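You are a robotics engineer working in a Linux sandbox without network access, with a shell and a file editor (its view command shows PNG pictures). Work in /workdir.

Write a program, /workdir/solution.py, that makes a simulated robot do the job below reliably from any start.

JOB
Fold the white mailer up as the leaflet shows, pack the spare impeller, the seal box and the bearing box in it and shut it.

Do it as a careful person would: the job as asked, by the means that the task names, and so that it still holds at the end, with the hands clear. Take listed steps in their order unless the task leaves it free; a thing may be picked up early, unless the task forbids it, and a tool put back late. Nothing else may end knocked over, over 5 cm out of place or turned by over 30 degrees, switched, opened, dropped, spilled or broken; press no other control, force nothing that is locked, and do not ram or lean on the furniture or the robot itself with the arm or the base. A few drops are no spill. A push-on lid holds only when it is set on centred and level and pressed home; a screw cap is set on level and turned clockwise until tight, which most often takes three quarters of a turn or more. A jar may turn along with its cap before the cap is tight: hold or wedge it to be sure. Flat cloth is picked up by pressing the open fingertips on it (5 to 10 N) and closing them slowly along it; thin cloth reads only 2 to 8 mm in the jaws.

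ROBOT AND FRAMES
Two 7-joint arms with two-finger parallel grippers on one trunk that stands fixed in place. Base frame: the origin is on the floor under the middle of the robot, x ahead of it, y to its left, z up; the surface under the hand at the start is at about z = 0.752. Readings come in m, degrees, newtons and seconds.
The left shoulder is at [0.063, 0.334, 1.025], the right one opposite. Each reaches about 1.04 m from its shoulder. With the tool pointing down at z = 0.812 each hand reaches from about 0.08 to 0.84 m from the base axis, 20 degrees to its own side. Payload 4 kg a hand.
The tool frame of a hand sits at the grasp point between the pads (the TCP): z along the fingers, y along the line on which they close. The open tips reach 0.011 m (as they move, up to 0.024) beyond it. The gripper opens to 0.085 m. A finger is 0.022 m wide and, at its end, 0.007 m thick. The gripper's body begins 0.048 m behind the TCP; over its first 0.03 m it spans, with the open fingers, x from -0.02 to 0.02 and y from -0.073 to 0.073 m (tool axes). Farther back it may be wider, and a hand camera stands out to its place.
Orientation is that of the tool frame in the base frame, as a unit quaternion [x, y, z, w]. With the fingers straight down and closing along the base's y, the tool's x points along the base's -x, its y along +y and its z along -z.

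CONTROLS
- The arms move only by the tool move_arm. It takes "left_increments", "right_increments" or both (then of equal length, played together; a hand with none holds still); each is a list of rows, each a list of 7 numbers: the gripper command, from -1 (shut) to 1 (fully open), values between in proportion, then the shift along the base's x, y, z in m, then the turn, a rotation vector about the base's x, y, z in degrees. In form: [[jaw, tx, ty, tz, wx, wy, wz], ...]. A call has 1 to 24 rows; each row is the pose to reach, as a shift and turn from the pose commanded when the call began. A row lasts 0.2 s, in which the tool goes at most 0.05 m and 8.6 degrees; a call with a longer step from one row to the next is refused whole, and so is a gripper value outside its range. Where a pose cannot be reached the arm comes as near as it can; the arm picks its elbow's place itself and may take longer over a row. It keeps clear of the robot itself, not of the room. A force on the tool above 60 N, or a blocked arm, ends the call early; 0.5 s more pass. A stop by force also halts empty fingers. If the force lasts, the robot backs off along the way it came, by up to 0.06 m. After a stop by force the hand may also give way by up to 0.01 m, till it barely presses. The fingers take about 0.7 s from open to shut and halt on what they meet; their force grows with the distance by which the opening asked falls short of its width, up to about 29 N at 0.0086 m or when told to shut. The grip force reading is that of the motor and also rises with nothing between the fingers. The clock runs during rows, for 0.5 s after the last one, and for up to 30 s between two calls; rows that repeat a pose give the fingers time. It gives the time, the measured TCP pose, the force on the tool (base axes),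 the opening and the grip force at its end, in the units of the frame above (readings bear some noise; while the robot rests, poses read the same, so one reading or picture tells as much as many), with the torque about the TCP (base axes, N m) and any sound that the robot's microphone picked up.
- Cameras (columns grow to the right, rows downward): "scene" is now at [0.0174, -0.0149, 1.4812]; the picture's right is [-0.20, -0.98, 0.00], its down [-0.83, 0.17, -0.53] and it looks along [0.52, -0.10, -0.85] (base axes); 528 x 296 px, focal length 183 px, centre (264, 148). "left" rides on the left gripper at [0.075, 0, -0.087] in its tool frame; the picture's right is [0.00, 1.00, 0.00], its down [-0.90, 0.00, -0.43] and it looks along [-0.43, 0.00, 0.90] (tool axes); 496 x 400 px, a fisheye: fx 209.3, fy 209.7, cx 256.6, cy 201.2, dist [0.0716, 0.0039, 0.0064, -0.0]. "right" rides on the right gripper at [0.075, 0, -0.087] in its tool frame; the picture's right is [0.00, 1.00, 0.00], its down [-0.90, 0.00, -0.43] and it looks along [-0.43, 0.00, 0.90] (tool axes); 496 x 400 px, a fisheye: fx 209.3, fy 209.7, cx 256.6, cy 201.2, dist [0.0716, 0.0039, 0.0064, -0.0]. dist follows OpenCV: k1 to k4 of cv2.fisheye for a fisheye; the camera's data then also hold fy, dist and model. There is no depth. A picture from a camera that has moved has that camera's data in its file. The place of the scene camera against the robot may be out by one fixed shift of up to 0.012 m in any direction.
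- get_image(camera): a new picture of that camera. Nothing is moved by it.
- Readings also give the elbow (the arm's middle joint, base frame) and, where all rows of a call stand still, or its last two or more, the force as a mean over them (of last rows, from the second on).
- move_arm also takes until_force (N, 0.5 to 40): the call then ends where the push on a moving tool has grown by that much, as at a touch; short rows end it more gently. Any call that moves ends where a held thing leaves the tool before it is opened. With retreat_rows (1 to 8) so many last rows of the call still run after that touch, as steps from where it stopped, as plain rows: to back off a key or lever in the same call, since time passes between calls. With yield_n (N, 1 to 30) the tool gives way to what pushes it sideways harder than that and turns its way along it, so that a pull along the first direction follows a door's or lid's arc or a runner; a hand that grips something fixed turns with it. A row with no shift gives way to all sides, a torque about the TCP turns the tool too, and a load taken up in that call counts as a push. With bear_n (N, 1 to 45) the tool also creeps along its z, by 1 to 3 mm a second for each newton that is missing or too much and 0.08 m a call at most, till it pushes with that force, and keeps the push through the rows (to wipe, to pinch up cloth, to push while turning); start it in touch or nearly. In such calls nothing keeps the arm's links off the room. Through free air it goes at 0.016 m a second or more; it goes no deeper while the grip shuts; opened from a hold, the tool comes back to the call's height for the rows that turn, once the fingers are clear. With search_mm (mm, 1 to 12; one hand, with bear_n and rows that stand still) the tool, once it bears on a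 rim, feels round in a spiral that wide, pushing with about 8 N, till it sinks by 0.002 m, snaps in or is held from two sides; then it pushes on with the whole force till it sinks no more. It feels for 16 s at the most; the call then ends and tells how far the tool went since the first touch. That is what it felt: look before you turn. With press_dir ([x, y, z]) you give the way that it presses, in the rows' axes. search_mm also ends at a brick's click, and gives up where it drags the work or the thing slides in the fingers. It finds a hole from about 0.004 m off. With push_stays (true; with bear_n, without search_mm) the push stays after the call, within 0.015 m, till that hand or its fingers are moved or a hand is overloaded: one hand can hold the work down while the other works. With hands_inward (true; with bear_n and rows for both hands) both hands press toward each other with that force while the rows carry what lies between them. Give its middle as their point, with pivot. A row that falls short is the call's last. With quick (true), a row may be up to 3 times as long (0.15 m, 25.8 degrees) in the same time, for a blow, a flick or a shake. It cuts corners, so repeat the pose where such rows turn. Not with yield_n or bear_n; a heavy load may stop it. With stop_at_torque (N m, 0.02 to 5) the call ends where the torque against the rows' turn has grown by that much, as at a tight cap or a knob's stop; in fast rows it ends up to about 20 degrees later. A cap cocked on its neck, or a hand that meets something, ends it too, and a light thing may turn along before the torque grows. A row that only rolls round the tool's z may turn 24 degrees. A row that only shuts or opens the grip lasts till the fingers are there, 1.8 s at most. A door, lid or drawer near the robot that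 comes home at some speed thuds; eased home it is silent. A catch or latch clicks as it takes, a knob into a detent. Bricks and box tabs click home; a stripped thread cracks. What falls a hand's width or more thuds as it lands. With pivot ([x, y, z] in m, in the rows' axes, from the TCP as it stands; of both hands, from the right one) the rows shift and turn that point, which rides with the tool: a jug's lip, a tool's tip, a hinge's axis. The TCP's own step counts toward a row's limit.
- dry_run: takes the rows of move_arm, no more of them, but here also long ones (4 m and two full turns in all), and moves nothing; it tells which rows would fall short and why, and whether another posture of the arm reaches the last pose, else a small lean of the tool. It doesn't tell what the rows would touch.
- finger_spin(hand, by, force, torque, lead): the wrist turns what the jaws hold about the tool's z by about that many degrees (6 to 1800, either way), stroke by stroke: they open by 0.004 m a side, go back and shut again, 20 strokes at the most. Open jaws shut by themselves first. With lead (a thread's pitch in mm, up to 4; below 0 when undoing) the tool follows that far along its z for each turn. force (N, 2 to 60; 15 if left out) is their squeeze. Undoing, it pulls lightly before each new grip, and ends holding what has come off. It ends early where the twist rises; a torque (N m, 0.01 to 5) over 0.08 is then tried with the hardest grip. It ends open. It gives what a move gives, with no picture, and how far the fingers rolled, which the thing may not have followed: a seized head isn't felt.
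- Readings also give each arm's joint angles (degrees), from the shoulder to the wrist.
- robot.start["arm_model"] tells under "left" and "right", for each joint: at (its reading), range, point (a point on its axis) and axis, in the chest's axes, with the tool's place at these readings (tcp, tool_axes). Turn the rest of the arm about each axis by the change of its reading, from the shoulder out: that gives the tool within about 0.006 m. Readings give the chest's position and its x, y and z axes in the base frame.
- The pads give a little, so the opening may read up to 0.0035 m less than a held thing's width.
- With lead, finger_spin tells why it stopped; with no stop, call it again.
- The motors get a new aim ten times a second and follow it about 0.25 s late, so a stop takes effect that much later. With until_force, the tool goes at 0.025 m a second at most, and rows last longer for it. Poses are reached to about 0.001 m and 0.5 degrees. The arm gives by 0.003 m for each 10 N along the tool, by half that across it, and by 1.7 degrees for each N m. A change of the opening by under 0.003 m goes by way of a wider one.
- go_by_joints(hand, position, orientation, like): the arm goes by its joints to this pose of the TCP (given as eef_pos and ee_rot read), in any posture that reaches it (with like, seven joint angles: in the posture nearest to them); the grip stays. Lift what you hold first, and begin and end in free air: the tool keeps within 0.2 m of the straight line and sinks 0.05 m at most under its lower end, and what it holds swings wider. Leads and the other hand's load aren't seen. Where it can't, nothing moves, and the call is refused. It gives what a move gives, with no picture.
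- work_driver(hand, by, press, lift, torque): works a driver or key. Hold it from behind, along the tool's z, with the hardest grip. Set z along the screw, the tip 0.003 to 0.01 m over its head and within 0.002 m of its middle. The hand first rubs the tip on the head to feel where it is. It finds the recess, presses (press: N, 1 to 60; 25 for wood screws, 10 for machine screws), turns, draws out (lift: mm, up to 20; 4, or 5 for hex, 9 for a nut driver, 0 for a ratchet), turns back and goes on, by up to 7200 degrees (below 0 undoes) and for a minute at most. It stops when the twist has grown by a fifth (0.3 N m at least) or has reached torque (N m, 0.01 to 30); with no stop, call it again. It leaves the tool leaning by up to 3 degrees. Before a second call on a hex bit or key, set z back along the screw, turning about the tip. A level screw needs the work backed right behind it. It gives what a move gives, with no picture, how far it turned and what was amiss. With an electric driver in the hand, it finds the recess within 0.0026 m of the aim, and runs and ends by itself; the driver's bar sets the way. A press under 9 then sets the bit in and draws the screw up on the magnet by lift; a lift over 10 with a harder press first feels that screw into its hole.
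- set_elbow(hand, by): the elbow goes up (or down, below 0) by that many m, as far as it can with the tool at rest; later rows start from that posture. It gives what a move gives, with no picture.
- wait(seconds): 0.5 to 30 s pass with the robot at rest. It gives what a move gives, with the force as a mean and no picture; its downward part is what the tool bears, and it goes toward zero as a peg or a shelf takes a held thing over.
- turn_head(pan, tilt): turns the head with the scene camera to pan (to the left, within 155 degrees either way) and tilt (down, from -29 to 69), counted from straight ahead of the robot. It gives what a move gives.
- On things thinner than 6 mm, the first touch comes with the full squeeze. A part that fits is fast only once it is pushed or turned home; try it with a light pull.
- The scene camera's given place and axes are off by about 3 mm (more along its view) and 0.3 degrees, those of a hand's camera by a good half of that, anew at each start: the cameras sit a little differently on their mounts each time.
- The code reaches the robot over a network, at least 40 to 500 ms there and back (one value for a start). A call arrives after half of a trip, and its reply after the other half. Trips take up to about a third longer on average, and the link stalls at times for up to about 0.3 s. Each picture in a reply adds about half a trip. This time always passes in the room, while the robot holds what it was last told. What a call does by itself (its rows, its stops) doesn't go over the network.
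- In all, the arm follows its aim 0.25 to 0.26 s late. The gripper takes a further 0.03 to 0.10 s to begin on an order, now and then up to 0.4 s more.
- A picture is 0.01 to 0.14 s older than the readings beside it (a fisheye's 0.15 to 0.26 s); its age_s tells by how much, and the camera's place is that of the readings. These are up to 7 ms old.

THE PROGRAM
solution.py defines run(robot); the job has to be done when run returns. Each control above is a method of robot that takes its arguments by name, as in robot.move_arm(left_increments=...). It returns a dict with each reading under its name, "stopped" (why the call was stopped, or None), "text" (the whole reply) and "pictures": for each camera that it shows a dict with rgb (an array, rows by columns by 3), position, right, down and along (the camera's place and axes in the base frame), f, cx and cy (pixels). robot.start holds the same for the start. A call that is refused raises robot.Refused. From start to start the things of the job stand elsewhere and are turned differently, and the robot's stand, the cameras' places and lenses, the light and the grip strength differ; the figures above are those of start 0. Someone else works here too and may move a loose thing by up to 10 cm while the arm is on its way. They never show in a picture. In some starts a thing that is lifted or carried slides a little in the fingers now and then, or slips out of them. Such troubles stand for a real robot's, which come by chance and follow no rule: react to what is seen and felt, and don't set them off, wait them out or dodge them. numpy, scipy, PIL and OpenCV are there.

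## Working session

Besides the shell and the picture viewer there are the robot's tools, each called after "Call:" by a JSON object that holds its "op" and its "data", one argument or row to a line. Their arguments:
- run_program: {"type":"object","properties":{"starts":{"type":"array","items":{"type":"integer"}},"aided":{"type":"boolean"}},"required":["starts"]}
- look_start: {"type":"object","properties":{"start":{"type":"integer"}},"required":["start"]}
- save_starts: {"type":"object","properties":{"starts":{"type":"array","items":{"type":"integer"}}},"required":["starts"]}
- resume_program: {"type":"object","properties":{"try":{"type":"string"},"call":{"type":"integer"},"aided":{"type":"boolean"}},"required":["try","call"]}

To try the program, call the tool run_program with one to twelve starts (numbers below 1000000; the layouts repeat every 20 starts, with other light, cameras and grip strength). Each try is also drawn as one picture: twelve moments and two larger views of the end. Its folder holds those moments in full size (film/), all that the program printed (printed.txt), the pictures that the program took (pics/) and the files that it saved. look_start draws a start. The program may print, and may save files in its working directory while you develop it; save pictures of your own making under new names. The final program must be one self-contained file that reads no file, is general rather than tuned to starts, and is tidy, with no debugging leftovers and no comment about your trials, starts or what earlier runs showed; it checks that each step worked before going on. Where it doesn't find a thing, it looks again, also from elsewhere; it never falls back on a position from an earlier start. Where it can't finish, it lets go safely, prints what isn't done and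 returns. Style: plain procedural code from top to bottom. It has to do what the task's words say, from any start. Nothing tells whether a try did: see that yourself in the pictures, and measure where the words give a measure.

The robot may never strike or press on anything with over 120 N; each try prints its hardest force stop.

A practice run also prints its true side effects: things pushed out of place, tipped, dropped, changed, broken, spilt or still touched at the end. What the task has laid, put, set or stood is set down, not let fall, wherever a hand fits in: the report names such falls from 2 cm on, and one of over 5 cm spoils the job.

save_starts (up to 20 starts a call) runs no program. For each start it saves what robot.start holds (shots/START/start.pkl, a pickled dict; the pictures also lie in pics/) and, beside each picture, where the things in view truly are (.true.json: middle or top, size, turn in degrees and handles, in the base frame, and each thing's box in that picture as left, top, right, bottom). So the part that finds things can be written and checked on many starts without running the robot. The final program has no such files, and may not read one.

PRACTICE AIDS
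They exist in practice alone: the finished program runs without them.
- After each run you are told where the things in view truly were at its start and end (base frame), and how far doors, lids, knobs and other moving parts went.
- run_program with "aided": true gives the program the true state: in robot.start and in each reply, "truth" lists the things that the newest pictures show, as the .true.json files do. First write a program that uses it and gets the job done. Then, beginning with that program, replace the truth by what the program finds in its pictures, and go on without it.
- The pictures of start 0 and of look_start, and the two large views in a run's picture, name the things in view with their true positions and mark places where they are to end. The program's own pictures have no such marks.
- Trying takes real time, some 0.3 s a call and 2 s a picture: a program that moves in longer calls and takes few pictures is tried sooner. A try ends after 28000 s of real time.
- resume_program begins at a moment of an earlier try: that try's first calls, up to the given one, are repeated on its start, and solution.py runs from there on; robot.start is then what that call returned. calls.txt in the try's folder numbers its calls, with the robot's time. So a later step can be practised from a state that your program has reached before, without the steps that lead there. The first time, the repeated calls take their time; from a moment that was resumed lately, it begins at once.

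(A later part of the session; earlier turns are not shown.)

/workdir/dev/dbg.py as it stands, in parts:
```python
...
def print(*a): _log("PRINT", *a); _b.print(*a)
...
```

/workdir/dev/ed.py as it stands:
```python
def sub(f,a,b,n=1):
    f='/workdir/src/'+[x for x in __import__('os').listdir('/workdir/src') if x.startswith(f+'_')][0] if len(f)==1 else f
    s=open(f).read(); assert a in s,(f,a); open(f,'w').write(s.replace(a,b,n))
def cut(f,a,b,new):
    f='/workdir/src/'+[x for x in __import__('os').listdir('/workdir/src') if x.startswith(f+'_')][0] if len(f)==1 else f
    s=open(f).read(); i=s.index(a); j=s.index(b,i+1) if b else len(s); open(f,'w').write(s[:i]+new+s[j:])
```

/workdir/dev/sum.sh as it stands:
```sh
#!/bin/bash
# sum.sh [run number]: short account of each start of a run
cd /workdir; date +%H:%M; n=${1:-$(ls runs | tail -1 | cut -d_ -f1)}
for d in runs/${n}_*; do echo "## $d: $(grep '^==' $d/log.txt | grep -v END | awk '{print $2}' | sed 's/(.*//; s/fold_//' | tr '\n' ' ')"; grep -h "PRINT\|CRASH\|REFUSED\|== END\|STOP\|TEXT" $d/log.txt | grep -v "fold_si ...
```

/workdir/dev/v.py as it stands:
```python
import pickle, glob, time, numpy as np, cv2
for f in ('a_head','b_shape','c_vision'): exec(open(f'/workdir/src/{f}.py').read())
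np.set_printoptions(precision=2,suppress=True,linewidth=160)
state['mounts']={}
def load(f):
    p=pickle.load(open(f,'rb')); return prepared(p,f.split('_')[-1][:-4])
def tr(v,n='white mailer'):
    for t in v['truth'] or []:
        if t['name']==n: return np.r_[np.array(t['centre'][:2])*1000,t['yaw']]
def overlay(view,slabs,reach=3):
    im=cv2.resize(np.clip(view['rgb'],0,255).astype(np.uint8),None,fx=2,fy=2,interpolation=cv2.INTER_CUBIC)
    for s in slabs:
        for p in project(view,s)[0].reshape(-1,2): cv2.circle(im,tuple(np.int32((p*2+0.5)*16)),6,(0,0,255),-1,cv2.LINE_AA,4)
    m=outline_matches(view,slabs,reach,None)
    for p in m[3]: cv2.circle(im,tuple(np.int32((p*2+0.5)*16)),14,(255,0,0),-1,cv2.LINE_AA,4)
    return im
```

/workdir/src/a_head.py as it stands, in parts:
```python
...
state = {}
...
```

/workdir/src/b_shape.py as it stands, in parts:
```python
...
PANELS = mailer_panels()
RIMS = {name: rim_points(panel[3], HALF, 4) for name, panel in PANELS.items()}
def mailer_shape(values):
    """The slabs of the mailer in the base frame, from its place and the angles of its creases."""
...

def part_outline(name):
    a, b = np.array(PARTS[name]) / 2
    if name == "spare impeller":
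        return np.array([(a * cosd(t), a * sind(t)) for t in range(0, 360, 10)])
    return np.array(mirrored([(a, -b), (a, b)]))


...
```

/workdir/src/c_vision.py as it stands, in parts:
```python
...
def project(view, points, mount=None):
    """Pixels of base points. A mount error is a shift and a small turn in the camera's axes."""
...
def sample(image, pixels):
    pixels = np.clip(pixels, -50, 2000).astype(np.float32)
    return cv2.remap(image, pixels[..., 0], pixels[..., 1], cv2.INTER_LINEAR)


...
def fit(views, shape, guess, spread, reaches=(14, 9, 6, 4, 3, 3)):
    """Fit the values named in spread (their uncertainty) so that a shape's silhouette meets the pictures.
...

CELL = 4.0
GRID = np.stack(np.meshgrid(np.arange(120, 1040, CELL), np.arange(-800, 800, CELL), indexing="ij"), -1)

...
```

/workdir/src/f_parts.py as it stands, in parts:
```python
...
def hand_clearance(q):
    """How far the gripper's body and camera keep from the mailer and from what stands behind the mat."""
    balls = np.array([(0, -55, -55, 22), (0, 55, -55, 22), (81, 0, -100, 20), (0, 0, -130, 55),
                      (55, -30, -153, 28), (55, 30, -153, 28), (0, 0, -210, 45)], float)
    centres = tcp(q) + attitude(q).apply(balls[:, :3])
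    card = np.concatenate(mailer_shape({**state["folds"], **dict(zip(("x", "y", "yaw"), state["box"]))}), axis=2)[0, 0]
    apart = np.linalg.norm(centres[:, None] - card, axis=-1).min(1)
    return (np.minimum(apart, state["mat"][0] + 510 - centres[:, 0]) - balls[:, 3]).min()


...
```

Call:
{"op": "run_program", "data": {
  "starts": [14,10,1],
  "aided": true
}}

```text
start 14: the program ran to its end; ended at 555 s after 295 calls; force stops 0; side effects: none; picture: runs/042_start14/film.png
truly, at the start (base frame, m): white mailer middle [0.436, -0.028, 0.753], turned -81.0 degrees; spare impeller middle [0.352, 0.368, 0.76], turned 37.0 degrees; white mailer inside top [0.44, -0.027, 0.755], turned -81.0 degrees; seal box middle [0.596, -0.29, 0.76], turned -121.0 degrees; bearing box middle [0.35, -0.283, 0.76], turned 121.0 degrees; white mailer right inner wall middle [0.469, -0.237, 0.753], turned to 0.0 degrees (shut 90.0, open 0.0); white mailer right wall top middle [0.463, -0.197, 0.753], turned to 0.0 degrees (shut 90.0, open 0.0); white mailer right outer wall middle [0.457, -0.157, 0.753], turned to -0.0 degrees (shut 90.0, open 0.0); white mailer right back ear middle [0.54, -0.125, 0.753], turned to 0.0 degrees (shut 90.0, open 0.0); white mailer left wall top middle [0.409, 0.142, 0.753], turned to 0.0 degrees (shut 90.0, open 0.0); white mailer left inner wall middle [0.403, 0.181, 0.753], turned to 0.0 degrees (shut 90.0, open 0.0); white mailer left outer wall middle [0.416, 0.102, 0.753], turned to -0.0 degrees (shut 90.0, open 0.0); white mailer right front ear middle [0.367, -0.153, 0.753], turned to -0.0 degrees (shut 90.0, open 0.0); white mailer left back ear middle [0.505, 0.097, 0.753], turned to 0.0 degrees (shut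 90.0, open 0.0); white mailer right lid wing middle [0.626, -0.109, 0.753], turned to 0.0 degrees (shut 90.0, open 0.0); white mailer left front ear middle [0.332, 0.07, 0.753], turned to -0.0 degrees (shut 90.0, open 0.0)
truly, at the end (base frame, m): white mailer middle [0.446, 0.003, 0.753], turned -88.0 degrees; spare impeller middle [0.464, 0.054, 0.763], turned -40.0 degrees; white mailer inside top [0.45, 0.003, 0.755], turned -88.0 degrees; seal box middle [0.428, -0.046, 0.763], turned -90.0 degrees; bearing box middle [0.474, -0.012, 0.763], turned -178.0 degrees; white mailer left lid wing middle [0.495, 0.114, 0.877], turned to 0.6 degrees (shut 90.0, open 0.0); white mailer right lid wing middle [0.473, -0.076, 0.877], turned to 94.2 degrees (shut 90.0, open 0.0); white mailer right wall top middle [0.449, -0.087, 0.829], turned to 85.3 degrees (shut 90.0, open 0.0); white mailer left wall top middle [0.444, 0.093, 0.829], turned to 86.4 degrees (shut 90.0, open 0.0); white mailer right back ear middle [0.478, -0.086, 0.79], turned to 89.5 degrees (shut 90.0, open 0.0); white mailer left back ear middle [0.473, 0.094, 0.79], turned to 89.5 degrees (shut 90.0, open 0.0); white mailer right outer wall middle [0.449, -0.09, 0.791], turned to 89.6 degrees (shut 90.0, open 0.0); white mailer left outer wall middle [0.444, 0.097, 0.791], turned to 89.6 degrees (shut 90.0, open 0.0); white mailer right inner wall middle [0.448, -0.083, 0.792], turned to 94.2 degrees (shut 90.0, open 0.0); white mailer left inner wall middle [0.444, 0.09, 0.792], turned to 93.0 degrees (shut 90.0, open 0.0); white mailer tuck flap middle [0.498, 0.005, 0.962], turned to -0.4 degrees (shut 90.0, open 0.0)
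truly, parts that move: white mailer right inner wall turns from 90 (shut) to 0 (open) degrees: 0 at the start, 0 to 109.8 on the way, 94.2 at the end; white mailer right wall top turns from 90 (shut) to 0 (open) degrees: 0 at the start, 0 to 91.6 on the way, 85.3 at the end; white mailer right outer wall turns from 90 (shut) to 0 (open) degrees: -0 at the start, -0 to 90.3 on the way, 89.6 at the end; white mailer right back ear turns from 90 (shut) to 0 (open) degrees: 0 at the start, -26.8 to 153.5 on the way, 89.5 at the end; white mailer left wall top turns from 90 (shut) to 0 (open) degrees: 0 at the start, 0 to 91.5 on the way, 86.4 at the end; white mailer left inner wall turns from 90 (shut) to 0 (open) degrees: 0 at the start, 0 to 109.4 on the way, 93 at the end; white mailer left outer wall turns from 90 (shut) to 0 (open) degrees: -0 at the start, -0.1 to 90.3 on the way, 89.6 at the end; white mailer right front ear turns from 90 (shut) to 0 (open) degrees: -0 at the start, -29.9 to 156.5 on the way, 89.5 at the end

start 10: the program ran to its end; ended at 367 s after 175 calls; force stops 0; side effects: none; picture: runs/042_start10/film.png
truly, at the start (base frame, m): white mailer middle [0.38, 0.057, 0.753], turned -81.0 degrees; spare impeller middle [0.453, 0.419, 0.76], turned 121.0 degrees; white mailer inside top [0.384, 0.057, 0.755], turned -81.0 degrees; seal box middle [0.3, -0.147, 0.76], turned -68.0 degrees; bearing box middle [0.473, -0.325, 0.76], turned 37.0 degrees; white mailer left lid wing middle [0.535, 0.193, 0.753], turned to 0.0 degrees (shut 90.0, open 0.0); white mailer left back ear middle [0.448, 0.182, 0.753], turned to 0.0 degrees (shut 90.0, open 0.0); white mailer left wall top middle [0.352, 0.226, 0.753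], turned to 0.0 degrees (shut 90.0, open 0.0); white mailer left outer wall middle [0.359, 0.186, 0.753], turned to -0.0 degrees (shut 90.0, open 0.0); white mailer left inner wall middle [0.346, 0.266, 0.753], turned to 0.0 degrees (shut 90.0, open 0.0); white mailer lid middle [0.554, 0.085, 0.753], turned to -0.0 degrees (shut 90.0, open 0.0); white mailer back wall middle [0.468, 0.071, 0.753], turned to -0.0 degrees (shut 90.0, open 0.0); white mailer right inner wall middle [0.414, -0.152, 0.753], turned to 0.0 degrees (shut 90.0, open 0.0); white mailer right wall top middle [0.408, -0.113, 0.753], turned to 0.0 degrees (shut 90.0, open 0.0); white mailer right back ear middle [0.485, -0.04, 0.753], turned to 0.0 degrees (shut 90.0, open 0.0); white mailer tuck flap middle [0.637, 0.099, 0.753], turned to -0.0 degrees (shut 90.0, open 0.0)
truly, at the end (base frame, m): white mailer middle [0.396, 0.002, 0.753], turned -90.0 degrees; spare impeller middle [0.453, 0.419, 0.76], turned 121.0 degrees; white mailer inside top [0.4, 0.002, 0.755], turned -90.0 degrees; seal box middle [0.576, -0.265, 0.76], turned -69.0 degrees; bearing box middle [0.473, -0.325, 0.76], turned 37.0 degrees; white mailer right lid wing middle [0.486, -0.107, 0.871], turned to 0.7 degrees (shut 90.0, open 0.0); white mailer left lid wing middle [0.485, 0.112, 0.872], turned to 1.4 degrees (shut 90.0, open 0.0); white mailer left inner wall middle [0.395, 0.214, 0.754], turned to -0.0 degrees (shut 90.0, open 0.0); white mailer right inner wall middle [0.397, -0.21, 0.754], turned to 0.0 degrees (shut 90.0, open 0.0); white mailer right back ear middle [0.438, -0.089, 0.795], turned to 86.8 degrees (shut 90.0, open 0.0); white mailer left back ear middle [0.437, 0.092, 0.795], turned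 to 90.1 degrees (shut 90.0, open 0.0); white mailer left wall top middle [0.396, 0.174, 0.754], turned to 1.0 degrees (shut 90.0, open 0.0); white mailer right wall top middle [0.397, -0.17, 0.754], turned to 0.1 degrees (shut 90.0, open 0.0); white mailer left outer wall middle [0.396, 0.133, 0.754], turned to 0.0 degrees (shut 90.0, open 0.0); white mailer right outer wall middle [0.397, -0.129, 0.754], turned to 0.1 degrees (shut 90.0, open 0.0); white mailer tuck flap middle [0.511, 0.003, 0.952], turned to 1.0 degrees (shut 90.0, open 0.0)
truly, parts that move: white mailer left lid wing turns from 90 (shut) to 0 (open) degrees: 0 at the start, 0 to 1.4 on the way, 1.4 at the end; white mailer left back ear turns from 90 (shut) to 0 (open) degrees: 0 at the start, -26.5 to 156.6 on the way, 90.1 at the end; white mailer left wall top turns from 90 (shut) to 0 (open) degrees: 0 at the start, 0 to 1.2 on the way, 1 at the end; white mailer left outer wall turns from 90 (shut) to 0 (open) degrees: -0 at the start, -0.1 to 0.9 on the way, 0 at the end; white mailer left inner wall turns from 90 (shut) to 0 (open) degrees: 0 at the start, 0 to 0 on the way, -0 at the end; white mailer lid turns from 90 (shut) to 0 (open) degrees: -0 at the start, -0.6 to 7.8 on the way, 0.1 at the end; white mailer back wall turns from 90 (shut) to 0 (open) degrees: -0 at the start, -0 to 147.3 on the way, 72.1 at the end; white mailer right inner wall turns from 90 (shut) to 0 (open) degrees: 0 at the start, 0 to 0 on the way, 0 at the end

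start 1: the program ran to its end; ended at 478 s after 220 calls; force stops 0; side effects: none; picture: runs/042_start1/film.png
truly, at the start (base frame, m): white mailer middle [0.539, 0.052, 0.753], turned -72.0 degrees; spare impeller middle [0.495, 0.339, 0.76], turned 151.0 degrees; white mailer inside top [0.543, 0.053, 0.755], turned -72.0 degrees; seal box middle [0.755, -0.086, 0.76], turned -175.0 degrees; bearing box middle [0.498, -0.179, 0.76], turned -31.0 degrees; white mailer left wall top middle [0.487, 0.215, 0.753], turned to 0.0 degrees (shut 90.0, open 0.0); white mailer left inner wall middle [0.475, 0.253, 0.753], turned to 0.0 degrees (shut 90.0, open 0.0); white mailer left outer wall middle [0.5, 0.177, 0.753], turned to -0.0 degrees (shut 90.0, open 0.0); white mailer right inner wall middle [0.603, -0.15, 0.753], turned to 0.0 degrees (shut 90.0, open 0.0); white mailer right front ear middle [0.49, -0.082, 0.753], turned to -0.0 degrees (shut 90.0, open 0.0); white mailer right wall top middle [0.591, -0.112, 0.753], turned to 0.0 degrees (shut 90.0, open 0.0); white mailer left back ear middle [0.589, 0.186, 0.753], turned to 0.0 degrees (shut 90.0, open 0.0); white mailer left front ear middle [0.422, 0.133, 0.753], turned to -0.0 degrees (shut 90.0, open 0.0); white mailer right outer wall middle [0.579, -0.073, 0.753], turned to -0.0 degrees (shut 90.0, open 0.0); white mailer left lid wing middle [0.673, 0.209, 0.753], turned to 0.0 degrees (shut 90.0, open 0.0); white mailer back wall middle [0.624, 0.079, 0.753], turned to -0.0 degrees (shut 90.0, open 0.0)
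truly, at the end (base frame, m): white mailer middle [0.494, -0.003, 0.753], turned -89.0 degrees; spare impeller middle [0.581, 0.38, 0.76], turned 145.0 degrees; white mailer inside top [0.498, -0.003, 0.755], turned -89.0 degrees; seal box middle [0.655, -0.272, 0.76], turned -175.0 degrees; bearing box middle [0.555, -0.332, 0.76], turned -31.0 degrees; white mailer right lid wing middle [0.584, -0.111, 0.872], turned to 0.0 degrees (shut 90.0, open 0.0); white mailer left lid wing middle [0.58, 0.108, 0.872], turned to 0.4 degrees (shut 90.0, open 0.0); white mailer left inner wall middle [0.49, 0.208, 0.754], turned to -0.0 degrees (shut 90.0, open 0.0); white mailer right inner wall middle [0.498, -0.215, 0.754], turned to -0.0 degrees (shut 90.0, open 0.0); white mailer right back ear middle [0.536, -0.092, 0.795], turned to 90.9 degrees (shut 90.0, open 0.0); white mailer left back ear middle [0.533, 0.086, 0.795], turned to 92.5 degrees (shut 90.0, open 0.0); white mailer left wall top middle [0.491, 0.169, 0.754], turned to 1.0 degrees (shut 90.0, open 0.0); white mailer right wall top middle [0.497, -0.175, 0.754], turned to 0.1 degrees (shut 90.0, open 0.0); white mailer left outer wall middle [0.492, 0.128, 0.754], turned to 0.0 degrees (shut 90.0, open 0.0); white mailer right outer wall middle [0.496, -0.134, 0.754], turned to 0.1 degrees (shut 90.0, open 0.0); white mailer tuck flap middle [0.607, -0.001, 0.953], turned to 1.0 degrees (shut 90.0, open 0.0)
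truly, parts that move: white mailer left wall top turns from 90 (shut) to 0 (open) degrees: 0 at the start, 0 to 1.3 on the way, 1 at the end; white mailer left inner wall turns from 90 (shut) to 0 (open) degrees: 0 at the start, 0 to 0 on the way, -0 at the end; white mailer left outer wall turns from 90 (shut) to 0 (open) degrees: -0 at the start, -0.1 to 0.9 on the way, 0 at the end; white mailer right inner wall turns from 90 (shut) to 0 (open) degrees: 0 at the start, 0 to 0 on the way, -0 at the end; white mailer right front ear turns from 90 (shut) to 0 (open) degrees: -0 at the start, -28.1 to 153.1 on the way, 87 at the end; white mailer right wall top turns from 90 (shut) to 0 (open) degrees: 0 at the start, 0 to 0.1 on the way, 0.1 at the end; white mailer left back ear turns from 90 (shut) to 0 (open) degrees: 0 at the start, -27.8 to 155.2 on the way, 92.5 at the end; white mailer left front ear turns from 90 (shut) to 0 (open) degrees: -0 at the start, -28.1 to 157.8 on the way, 90.8 at the end
trying again, because the spare impeller has moved
trying again, because stopped in row 7 (right hand): the held thing left the tool; the commanded pose is now the measured one
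```

```bash
cd /workdir; dev/sum.sh
```

```text
19:22
## runs/042_start1: survey lay_out park withdraw lay_out park withdraw lay_out park park slide_blank front back ears ears ears ears 
PRINT trying again, because the spare impeller has moved
#47 74s park:779  R(302,60,22)F(2,-1,-1)g29.5 | sea=(216,145,8)y-103 STOP stopped in row 7 (right hand): the held thing left the tool; the commanded pose is now the measured one
PRINT trying again, because stopped in row 7 (right hand): the held thing left the tool; the commanded pose is now the measured one
#128 237s fold_back:946  L(-59,107,7)F(-3,-3,22) R(44,32,134)F(-0,0,-0) | bw=12 fw=86 lbe=1 llw=1 lid=1 row=0 mai=(4,3,13)y2t12 STOP stopped in row 13 (right hand): the held thing left the tool; the commanded pose is now the measu
CRASH run:1356 | run:1265 | fold:1237 Trouble('a fold did not stay')
== END bw=73 lbe=93 lfe=91 lwt=1 rfe=87 fw=77 rbe=91 tf=1
## runs/042_start10: survey lay_out park slide_blank front back ears ears ears ears 
CRASH run:1356 | run:1265 | fold:1237 Trouble('a fold did not stay')
== END bw=72 lbe=90 llw=1 lwt=1 rbe=87 tf=1 lfe=92 rlw=1 rfe=90 fw=77
## runs/042_start14: survey lay_out slide_blank front back ears ears side side pack pack pack wing wing wing 
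#227 432s set_down:757  R(14,-21,5)F(-0,0,1)g55.8 | sea=(13,-20,11)y-0 STOP stopped in row 17 (right hand): the force on the tool changed by as much as was asked; the commanded pose now lies on the row's line, as far along as the 
#251 469s set_down:757  R(17,27,9)F(-0,-0,0)g44.1 | bea=(17,27,11)y-89 STOP stopped in row 17 (right hand): the force on the tool changed by as much as was asked; the commanded pose now lies on the row's line, as far along as the 
CRASH run:1356 | run:1273 | fold:1237 Trouble('a fold did not stay')
== END lbe=90 lfe=90 liw=93 low=90 lwt=86 rbe=90 rfe=90 riw=94 rlw=94 row=90 rwt=85 llw=1 bw=89 fw=90 lid=2
```

```bash
cd /workdir; for s in 14 10 1; do echo "# $s"; grep -A1 "FIT" runs/042_start$s/log.txt | grep -v "^--\|^#" | cut -c1-220 | tail -18; done; sed -n '/#2[0-9] /p;/#3[0-9] /p;/#4[0-9] /p;/#5[0-4] /p;/#12[6-9] /p;/#13[0-5] /p' runs/042_start1/log.txt | cut -c1-170
```

```text
# 14
== fold_side(1,) @125 lbe=88 lfe=88 lwt=1 rbe=87 rfe=89 rlw=1 llw=1 bw=77 fw=81 tf=1
   FIT (447.1,3.8,-89.1) err(0.1,0.8,-0.1) 564 0.91 lfrontear=87 router=90 rtop=84 rinner=96 | all 516 401 319 340
== fold_side(-1,) @158 lbe=88 lfe=88 low=1 lwt=1 rbe=89 rfe=90 riw=94 rlw=1 row=90 rwt=85 llw=1 bw=84 fw=90 lid=1 tf=1
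   FIT (447.9,3.8,-88.8) err(0.9,0.8,0.2) 529 0.90 rinner=96 louter=90 ltop=84 linner=96 | all 475 403 289 285
   FIT (448.1,3.8,-88.8) err(1.1,0.8,0.2) 524 0.88 rinner=96 louter=90 ltop=84 linner=96 | all 462
== pack('spare impeller',) @191 lbe=89 lfe=90 liw=93 low=90 lwt=86 rbe=89 rfe=90 riw=94 rlw=1 row=90 rwt=85 llw=1 bw=84 fw=90 lid=1 tf=1
   FIT (448.0,3.9,-88.8) err(1.0,0.9,0.2) 530 0.88 rinner=96 louter=90 ltop=84 linner=96 | all 464
== pack('seal box',) @215 lbe=89 lfe=90 liw=93 low=90 lwt=86 rbe=89 rfe=90 riw=94 rlw=1 row=90 rwt=85 llw=1 bw=84 fw=90 lid=1 tf=1
   FIT (448.0,4.0,-88.8) err(1.0,1.0,0.2) 531 0.89 rinner=96 louter=90 ltop=84 linner=96 | all 471
== pack('bearing box',) @239 lbe=89 lfe=90 liw=93 low=90 lwt=86 rbe=89 rfe=90 riw=94 rlw=1 row=90 rwt=85 llw=1 bw=84 fw=90 lid=1 tf=1
   FIT (448.1,3.9,-88.8) err(1.1,0.9,0.2) 535 0.88 rinner=96 louter=90 ltop=84 linner=96 | all 472
== fold_wing(1,) @259 lbe=89 lfe=90 liw=93 low=90 lwt=86 rbe=89 rfe=90 riw=94 rlw=1 row=90 rwt=85 llw=1 bw=84 fw=90 lid=1 tf=1
   FIT (447.1,4.5,-88.8) err(0.1,0.5,0.2) 465 0.86 louter=90 ltop=84 linner=96 rwing=45 | all 392 400 311
== fold_wing(1,) @271 lbe=90 lfe=90 liw=93 low=90 lwt=86 rbe=90 rfe=90 riw=94 rlw=90 row=90 rwt=85 llw=1 bw=89 fw=90 lid=1
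   FIT (446.9,3.7,-88.4) err(0.9,0.7,0.6) 441 0.84 louter=90 ltop=84 linner=96 rwing=45 | all 342 372 303
== fold_wing(1,) @283 lbe=90 lfe=90 liw=93 low=90 lwt=86 rbe=90 rfe=90 riw=94 rlw=94 row=90 rwt=85 llw=1 bw=89 fw=90 lid=2
   FIT (446.7,3.7,-88.1) err(0.7,0.7,-0.1) 451 0.85 louter=91 ltop=84 linner=96 rwing=45 | all 356 382 314
CRASH run:1356 | run:1273 | fold:1237 Trouble('a fold did not stay')
# 10
   FIT (380.2,57.0,-80.6) err(0.2,-0.0,0.4) 845 0.97  | all 821
== park('seal box',) @22 
   FIT (380.2,56.6,-80.6) err(0.2,-0.4,0.4) 463 0.89  | all 414
   FIT (391.8,-0.3,-88.5) err(-0.2,-0.3,0.5) 875 0.97  | all 851
   FIT (391.9,-0.2,-88.5) err(-0.1,-0.2,0.5) 817 0.97  | all 790
== fold_front() @58 
   FIT (395.8,2.3,-89.8) err(0.8,0.3,0.2) 708 0.92 front=88 | all 648 484 495 511
== fold_back() @80 low=1 lfe=-13 row=1 rfe=-13 fw=88
   FIT (394.4,1.3,-90.1) err(0.4,0.3,-0.1) 376 0.80 front=78 back=88 | all 300 136 158 165 197
== fold_ears(1,) @111 bw=88 lbe=-12 llw=1 lwt=1 lid=1 rbe=-12 tf=1 lfe=-13 rfe=-13 fw=78
   FIT (395.9,1.7,-89.4) err(-0.1,0.7,0.6) 502 0.88 front=79 back=78 rbackear=88 rfrontear=88 | all 441 433 377 431 424 369 358 349 297
== fold_ears(-1,) @127 bw=78 lbe=-12 llw=1 lwt=1 rbe=87 tf=1 lfe=-13 rlw=1 rfe=90 fw=79
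   FIT (396.3,1.9,-89.5) err(0.3,-0.1,0.5) 598 0.96 rbackear=88 rfrontear=88 lbackear=89 lfrontear=45 | all 571 571 504 560 563 495 484 489 424
== fold_ears(-1,) @143 bw=77 lbe=88 llw=1 lwt=1 rbe=87 tf=1 lfe=87 rlw=1 rfe=90 fw=80
   FIT (396.4,2.3,-89.5) err(0.4,0.3,0.5) 596 0.95 rbackear=88 rfrontear=88 lbackear=89 lfrontear=45 | all 563 567 497 553 554 485 476 478 415
== fold_ears(-1,) @159 bw=73 lbe=90 llw=1 lwt=1 rbe=87 tf=1 lfe=90 rlw=1 rfe=90 fw=79
   FIT (396.6,2.3,-89.6) err(0.6,0.3,0.4) 599 0.96 rbackear=88 rfrontear=88 lbackear=89 lfrontear=45 | all 566 575 507 554 562 495 482 487 420
CRASH run:1356 | run:1265 | fold:1237 Trouble('a fold did not stay')
# 1
   FIT (539.7,51.6,-72.3) err(0.7,-0.4,-0.3) 723 0.98  | all 709
== park('seal box',) @58 
   FIT (540.2,51.3,-72.3) err(1.2,-0.7,-0.3) 490 0.94  | all 462
   FIT (486.2,0.0,-88.2) err(0.2,0.0,-0.2) 658 0.98  | all 647
   FIT (486.5,-0.1,-88.2) err(0.5,-0.1,-0.2) 686 0.97  | all 664
== fold_front() @107 
   FIT (490.8,1.5,-89.2) err(0.8,-0.5,-0.2) 718 0.91 front=88 | all 656 591 597 510
== fold_back() @124 lfe=-14 low=1 rfe=-14 row=1 fw=88
   FIT (491.4,-3.3,-87.7) err(0.4,-0.3,0.3) 375 0.75 front=74 back=89 | all 282 144 162 166 195
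== fold_ears(1,) @156 bw=88 lbe=-13 lfe=-13 llw=1 lwt=1 rfe=-12 fw=74 rbe=-13 lid=2 tf=1
   FIT (492.1,-3.7,-87.8) err(1.1,0.3,0.2) 515 0.87 front=81 back=78 rbackear=88 rfrontear=89 | all 449 439 365 422 416 343 375 367 302
== fold_ears(-1,) @172 bw=78 lbe=-13 lfe=-13 llw=1 lwt=1 rfe=87 fw=81 rbe=91 lid=1 tf=1
   FIT (493.9,-3.9,-88.7) err(0.9,0.1,0.3) 615 0.95 rbackear=90 rfrontear=89 lbackear=88 lfrontear=45 | all 583 585 521 569 571 511 494 496 434
== fold_ears(-1,) @188 bw=77 lbe=87 lfe=90 lwt=1 rfe=87 fw=80 rbe=91 tf=1
   FIT (494.3,-3.5,-88.8) err(0.3,0.5,0.2) 621 0.95 rbackear=90 rfrontear=89 lbackear=89 lfrontear=45 | all 590 592 526 577 579 516 504 505 440
== fold_ears(-1,) @204 bw=73 lbe=91 lfe=91 lwt=1 rfe=87 fw=79 rbe=91 tf=1
   FIT (494.8,-3.1,-88.8) err(0.8,-0.1,0.2) 623 0.95 rbackear=90 rfrontear=89 lbackear=89 lfrontear=45 | all 586 592 520 573 578 508 500 502 434
CRASH run:1356 | run:1265 | fold:1237 Trouble('a fold did not stay')
#20 0s look_around:575 get_image
#21 0s lay_out:1216 get_image
#22 0s lay_out:1216 get_image
#23 36s approach:719  L(-288,46,130)F(0,-0,0)g76.5
#24 0s sight_part:704 get_image
#25 39s pick:728  L(-287,43,54)F(-0,-0,-0)g76.5 | imp=(-291,65,8)y-138
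#26 0s sight_part:704 get_image | imp=(-297,111,8)y-143
#27 41s withdraw:1181 wait | imp=(-301,139,8)y-143
#28 44s withdraw:1195  R(240,71,259)F(-1,0,0)
#29 46s withdraw:1195  L(-240,72,150)F(1,1,-1)
#30 48s look_around:573 J L(-242,-39,260)F(-0,0,0)
#31 53s look_around:573 J R(273,-202,260)F(-0,0,0)
#32 54s look_around:574  L(-241,-38,260)F(0,0,-0) R(273,-202,260)F(0,1,-0)
#33 0s look_around:575 get_image
#34 0s look_around:575 get_image
#35 0s look_around:575 get_image
#36 0s lay_out:1216 get_image
#37 0s lay_out:1216 get_image
#38 60s approach:719  R(199,85,129)F(-0,0,-0)g76.6
#39 0s sight_part:704 get_image
#40 62s pick:728  R(198,164,59)F(-1,0,-1)g76.6
#41 0s sight_part:704 get_image
#42 65s pick:738  R(197,166,29)F(-0,1,0)g58.1
#43 66s pick:739  R(198,166,4)F(0,-0,1)g58.1
#44 69s pick:742  R(197,165,5)F(0,-1,0)g42.3 | sea=(197,163,9)y-103
#45 70s pick:743  R(197,165,13)F(-0,-1,0)g42.3 | sea=(196,163,17)y-103
#46 71s pick:745  R(196,165,23)F(1,0,-1)g42.3 | sea=(195,163,27)y-103
#47 74s park:779  R(302,60,22)F(2,-1,-1)g29.5 | sea=(216,145,8)y-103 STOP stopped in row 7 (right hand): the held thing left the tool; the commanded pose is now the measu
#48 75s withdraw:1181 wait
#49 78s withdraw:1195  R(240,68,149)F(0,-1,-1)
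#50 80s withdraw:1195  L(-238,69,260)F(0,0,0)
#51 82s look_around:573 J L(-241,-38,261)F(-0,-1,0)
#52 85s look_around:573 J R(273,-202,260)F(0,-1,-0)
#53 86s look_around:574  L(-241,-38,260)F(-1,1,0) R(273,-202,260)F(-0,-0,-0)
#54 0s look_around:575 get_image
#126 231s fold_back:944  L(-60,106,7)F(-5,-6,21)
#127 233s fold_back:945  L(-60,106,7)F(-4,-6,22) R(45,-52,47)F(1,-1,-0)g2.8 | fw=90 lfe=-13 rfe=-13
#128 237s fold_back:946  L(-59,107,7)F(-3,-3,22) R(44,32,134)F(-0,0,-0) | bw=12 fw=86 lbe=1 llw=1 lid=1 row=0 mai=(4,3,13)y2t12 STOP stopped in row 13 (right hand): the h
#129 238s fold_back:946  L(-59,107,7)F(-2,-4,22) R(44,32,134)F(0,1,-0)
#130 240s fold_back:947  L(-59,107,7)F(-2,-4,21) R(44,-26,97)F(0,-1,-0)
#131 241s fold_back:948  L(-73,115,29)F(-0,0,-1)
#132 244s fold_back:949  L(-132,41,149)F(0,0,0)
#133 247s fold_back:950  L(-103,1,129)F(-1,-1,0) R(44,-50,46)F(1,0,0) | fw=74 low=0 mai=(5,1,1)y2
#134 249s fold_back:951  L(-58,-10,10)F(0,0,1) | mai=(4,1,2)y2
#135 251s fold_back:952  L(-58,-9,5)F(-4,-5,20) | mai=(4,1,1)y2
```

```bash
cd /workdir; ls runs/042_start14/*.pkl | tail -8;  ls runs/042_start10/*.pkl | tail -8; cat > /tmp/m.py <<'E'
exec(open('/workdir/dev/v.py').read())
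def go(files,key,angs):
    V=[load(f) for f in files]; st=V[0]['state']; state.update(st); ims=[]
    for a in angs:
        folds={**st['folds'],key:a}
        val,c,s=fit(V,mailer_shape,{**folds,**dict(zip(('x','y','yaw'),st['box']))},{'x':20,'y':20,'yaw':8,**dict.fromkeys(folds,5)})
        sl=mailer_shape(val); g=0
        for v in V:
            cover=np.zeros(v['green'].shape,np.uint8)
            for slab in sl: cv2.fillPoly(cover,[np.int32(project(v,slab)[0,0]*16)],1,shift=4)
            g+=(cv2.erode(cover,np.ones((3,3)))*(v['green']>0.6)).sum()
        print(key,a,c,round(s,2),g)
        ims.append(overlay(V[1] if key[1]>0 else V[0],sl)[:560,(350 if key[1]>0 else 0):(992 if key[1]>0 else 642)])
    return np.hstack(ims)
a=go(sorted(glob.glob('/workdir/runs/042_start14/*look_*.pkl'))[-6:-4],('wing',1),(89,45))
b=go(sorted(glob.glob('/workdir/runs/042_start10/*look_*.pkl'))[-6:-4],('front ear',-1),(88,45))
cv2.imwrite('/tmp/m.png',np.vstack([a,b])[...,::-1])
E
python3 /tmp/m.py
```

```text
runs/042_start14/046_look_left.pkl
runs/042_start14/047_look_right.pkl
runs/042_start14/048_look_left.pkl
runs/042_start14/049_look_right.pkl
runs/042_start14/050_look_left.pkl
runs/042_start14/051_look_right.pkl
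runs/042_start14/052_look_left.pkl
runs/042_start14/053_look_right.pkl
runs/042_start10/028_look_left.pkl
runs/042_start10/029_look_right.pkl
runs/042_start10/030_look_left.pkl
runs/042_start10/031_look_right.pkl
runs/042_start10/032_look_left.pkl
runs/042_start10/033_look_right.pkl
runs/042_start10/034_look_left.pkl
runs/042_start10/035_look_right.pkl
('wing', 1) 89 458 0.86 2
('wing', 1) 45 465 0.86 2
('front ear', -1) 88 535 0.91 672
('front ear', -1) 45 539 0.91 698
```

View /tmp/m.png

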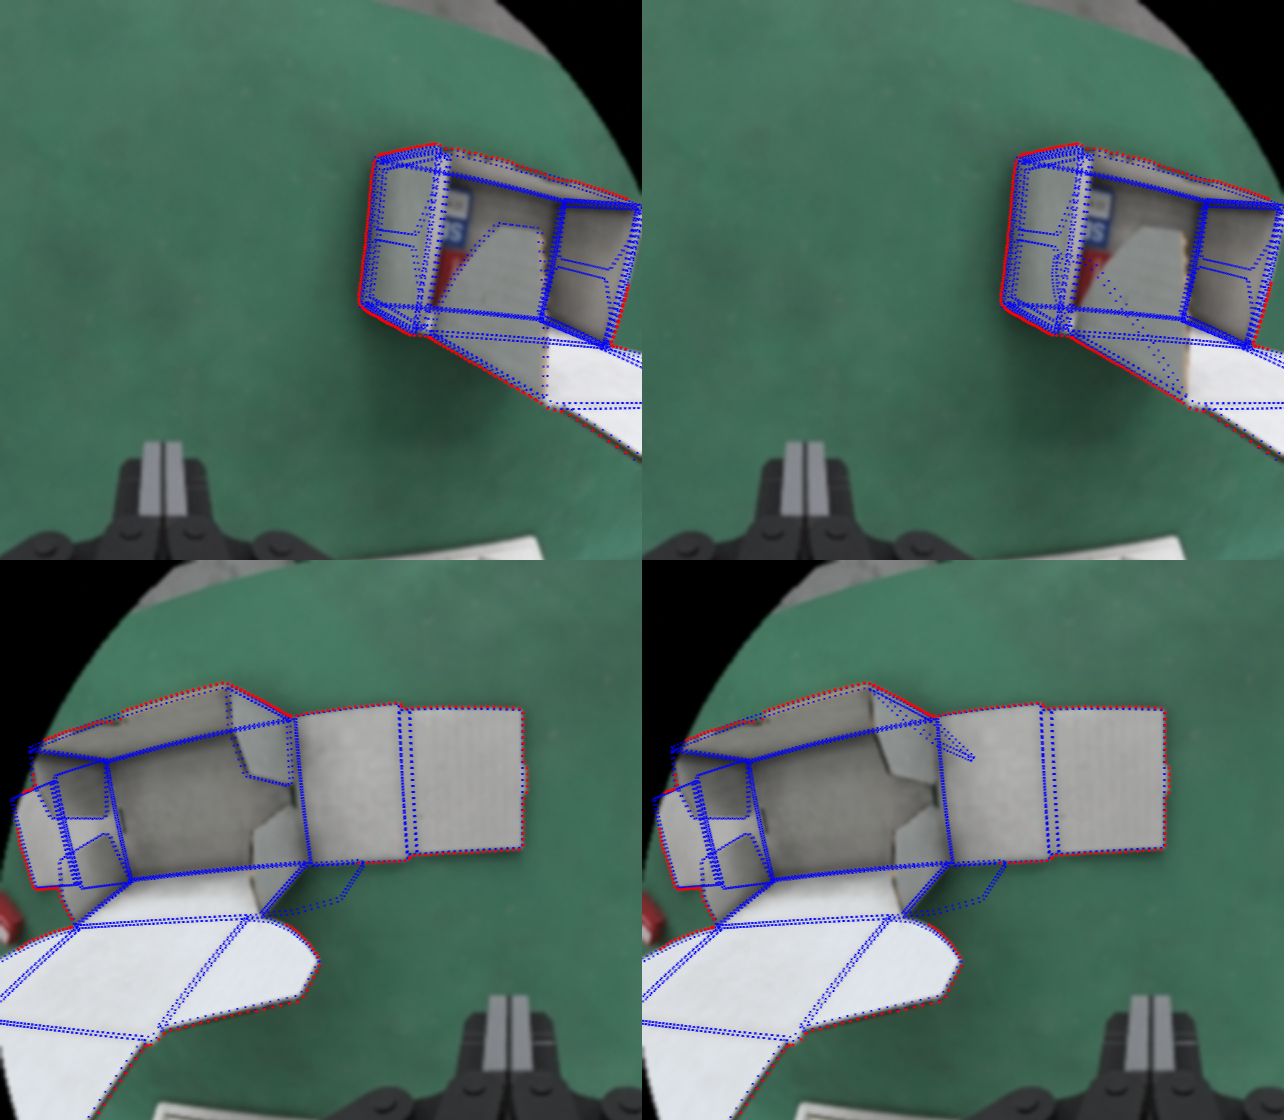

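```bash
cd /workdir; python3 - <<'E'
exec(open('/workdir/dev/ed.py').read())
sub('c','''CELL = 4.0
''','''def flap_angle(view, name):
    """The angle at which the free edges of an ear or a wing lie best on edges in a picture."""
    layers = np.dstack([np.log(view["rgb"].mean(2) + 10), 0.3 * view["green"]])
    free = np.abs(RIMS[name][0, 0, :, 0]) > abs(PANELS[name][1][0]) + 3
    angles = np.arange(-21, 121, 3)
    scores = []
    for angle in angles:
        at, ahead = project(view, box_shape({name: angle})[list(PANELS).index(name)].mean(1)[:, free])
        normal = (ahead - at)[:, ::-1] * [1, -1]
        normal /= np.linalg.norm(normal, axis=1, keepdims=True) + 1e-9
        profile = sample(layers, at[:, None] + normal[:, None] * np.arange(-3, 4)[:, None])
        scores.append(np.minimum(np.abs(profile[:, 2:] - profile[:, :-2]).sum(2).max(1), 0.1).mean())
    return angles[np.argmax(scores)], np.array(scores)


CELL = 4.0
''')
sub('b','''def part_outline(''','''def box_shape(changes=None):
    """The mailer as it is thought to stand."""
    return mailer_shape({**state["folds"], **dict(zip(("x", "y", "yaw"), state["box"])), **(changes or {})})


def part_outline(''')
sub('f','''np.concatenate(mailer_shape({**state["folds"], **dict(zip(("x", "y", "yaw"), state["box"]))}), axis=2)''','np.concatenate(box_shape(), axis=2)')
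E
cat > /tmp/m.py <<'E'
exec(open('/workdir/dev/v.py').read())
for d in ('040_start17','042_start14','042_start10','042_start1'):
  fs=sorted(glob.glob(f'/workdir/runs/{d}/*_look_*.pkl'))
  for a,b in zip(fs[::2],fs[1::2]):
    V=[load(a),load(b)]; st=V[0]['state']; state.update(st); T={t['name'][13:]:t.get('now') for v in V for t in v['truth'] or []}
    f=state['folds']
    if (T.get('back wall') or 0)<60 and f.get('back',0)<60: continue
    f.setdefault('back',88); f['lid']=0
    for n in [(x,s) for x in('front ear','back ear','wing') for s in(1,-1)]: 
        t=T.get(('right ' if n[1]>0 else 'left ')+n[0].replace('wing','lid wing'))
        if t is not None: f[n]=t
    val,c,s=fit(V,mailer_shape,{**f,**dict(zip(('x','y','yaw'),st['box']))},{'x':20,'y':20,'yaw':8,**dict.fromkeys(f,5)})
    state['box']=np.array([val['x'],val['y'],val['yaw']]); f.update({k:val[k] for k in f}); o=''
    for n in [(x,s) for x in('front ear','back ear','wing') for s in(1,-1)]:
        if n[0]!='wing' and (T.get(('right' if n[1]>0 else 'left')+' outer wall') or 0)>10: continue
        if n[0]=='wing' and (T.get('left outer wall') or 0)<10: continue
        t=T.get(('right ' if n[1]>0 else 'left ')+n[0].replace('wing','lid wing'))
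        an,sc=flap_angle(V[n[1]>0],n); far=np.abs(np.arange(-21,121,3)-an)>20
        o+=' %s%d: %s→%d (%.0f/%.0f)'%(n[0][0],n[1],t and round(t),an,sc.max()*1000,sc[far].max()*1000)
    print(d[4:],a[-17:-14],o)
E
python3 /tmp/m.py
```

```text
start17 021  f1: None→-21 (100/76) f-1: None→-21 (100/76) b1: -11→-15 (100/91) b-1: -11→-18 (100/87)
start17 023  f1: None→84 (93/67) f-1: None→81 (100/72) b1: 88→84 (94/68) b-1: 88→87 (99/67)
start17 025  f-1: None→84 (99/95) b-1: 88→87 (100/79)
start17 027  w1: 1→0 (100/85) w-1: 1→-3 (100/89)
start17 034  w1: 1→0 (100/85) w-1: 1→-3 (100/89)
start17 036  w1: 90→18 (100/100) w-1: 92→18 (100/100)
start17 038  w1: 89→0 (95/82) w-1: 92→3 (97/82)
start14 026  f1: None→84 (94/69) f-1: None→-18 (100/76) b1: 86→84 (92/69) b-1: -12→-18 (100/74)
start14 028  f1: None→84 (96/73) f-1: None→84 (96/71) b1: 86→84 (91/70) b-1: 88→84 (97/73)
start14 030  f-1: None→84 (98/96) b-1: 88→90 (99/85)
start14 032  w1: 1→0 (100/81) w-1: 1→0 (100/81)
start14 034  w1: 1→0 (100/82) w-1: 1→0 (100/82)
start14 038  w1: 1→0 (100/82) w-1: 1→0 (100/82)
start14 042  w1: 1→0 (100/82) w-1: 1→0 (100/81)
start14 046  w1: 1→3 (100/81) w-1: 1→-3 (100/82)
start14 048  w1: 90→18 (100/100) w-1: 1→0 (100/83)
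start14 050  w1: 94→18 (100/100) w-1: 1→0 (100/85)
start14 052  w1: 94→18 (100/100) w-1: 1→0 (100/84)
start10 028  f1: None→87 (97/66) f-1: None→-18 (100/74) b1: 87→84 (96/71) b-1: -12→-18 (100/77)
start10 030  f1: None→84 (97/68) f-1: None→81 (99/67) b1: 87→87 (95/70) b-1: 88→81 (98/76)
start10 032  f1: None→90 (97/66) f-1: None→90 (99/64) b1: 87→87 (97/67) b-1: 90→90 (97/67)
start10 034  f1: None→90 (96/63) f-1: None→93 (97/69) b1: 87→87 (96/68) b-1: 90→87 (95/69)
start1 044  f1: None→81 (99/70) f-1: None→-18 (100/77) b1: 91→87 (100/74) b-1: -13→-18 (100/73)
start1 046  f1: None→87 (99/65) f-1: None→87 (100/73) b1: 91→84 (100/74) b-1: 87→87 (100/70)
start1 048  f1: None→84 (98/65) f-1: None→87 (100/67) b1: 91→87 (100/70) b-1: 91→90 (98/65)
start1 050  f1: None→87 (98/63) f-1: None→93 (100/66) b1: 91→90 (99/69) b-1: 92→93 (99/65)
```

```bash
cd /workdir; python3 - <<'E'
exec(open('/workdir/dev/ed.py').read())
sub('c','''    scores = []
    for angle in angles:
        at, ahead''','''    scores, areas = [], []
    for angle in angles:
        at, ahead''')
sub('c','''    return angles[np.argmax(scores)], np.array(scores)''','''        areas.append(cv2.contourArea(at.astype(np.float32)))
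    scores = np.array(scores) * (np.array(areas) > 0.4 * max(areas))
    return angles[np.argmax(scores)], np.array(scores)''')
E
python3 /tmp/m.py | grep " w1"
```

```text
start17 027  w1: 1→0 (100/67) w-1: 1→-3 (100/66)
start17 034  w1: 1→0 (100/74) w-1: 1→-3 (100/74)
start17 036  w1: 90→87 (100/70) w-1: 92→87 (100/69)
start17 038  w1: 89→60 (82/72) w-1: 92→60 (82/71)
start14 032  w1: 1→0 (100/66) w-1: 1→0 (100/55)
start14 034  w1: 1→0 (100/66) w-1: 1→0 (100/56)
start14 038  w1: 1→0 (100/66) w-1: 1→0 (100/62)
start14 042  w1: 1→0 (100/66) w-1: 1→0 (100/62)
start14 046  w1: 1→3 (100/75) w-1: 1→-3 (100/75)
start14 048  w1: 90→90 (100/70) w-1: 1→-3 (98/83)
start14 050  w1: 94→93 (100/72) w-1: 1→-3 (98/85)
start14 052  w1: 94→93 (100/72) w-1: 1→-3 (97/84)
```

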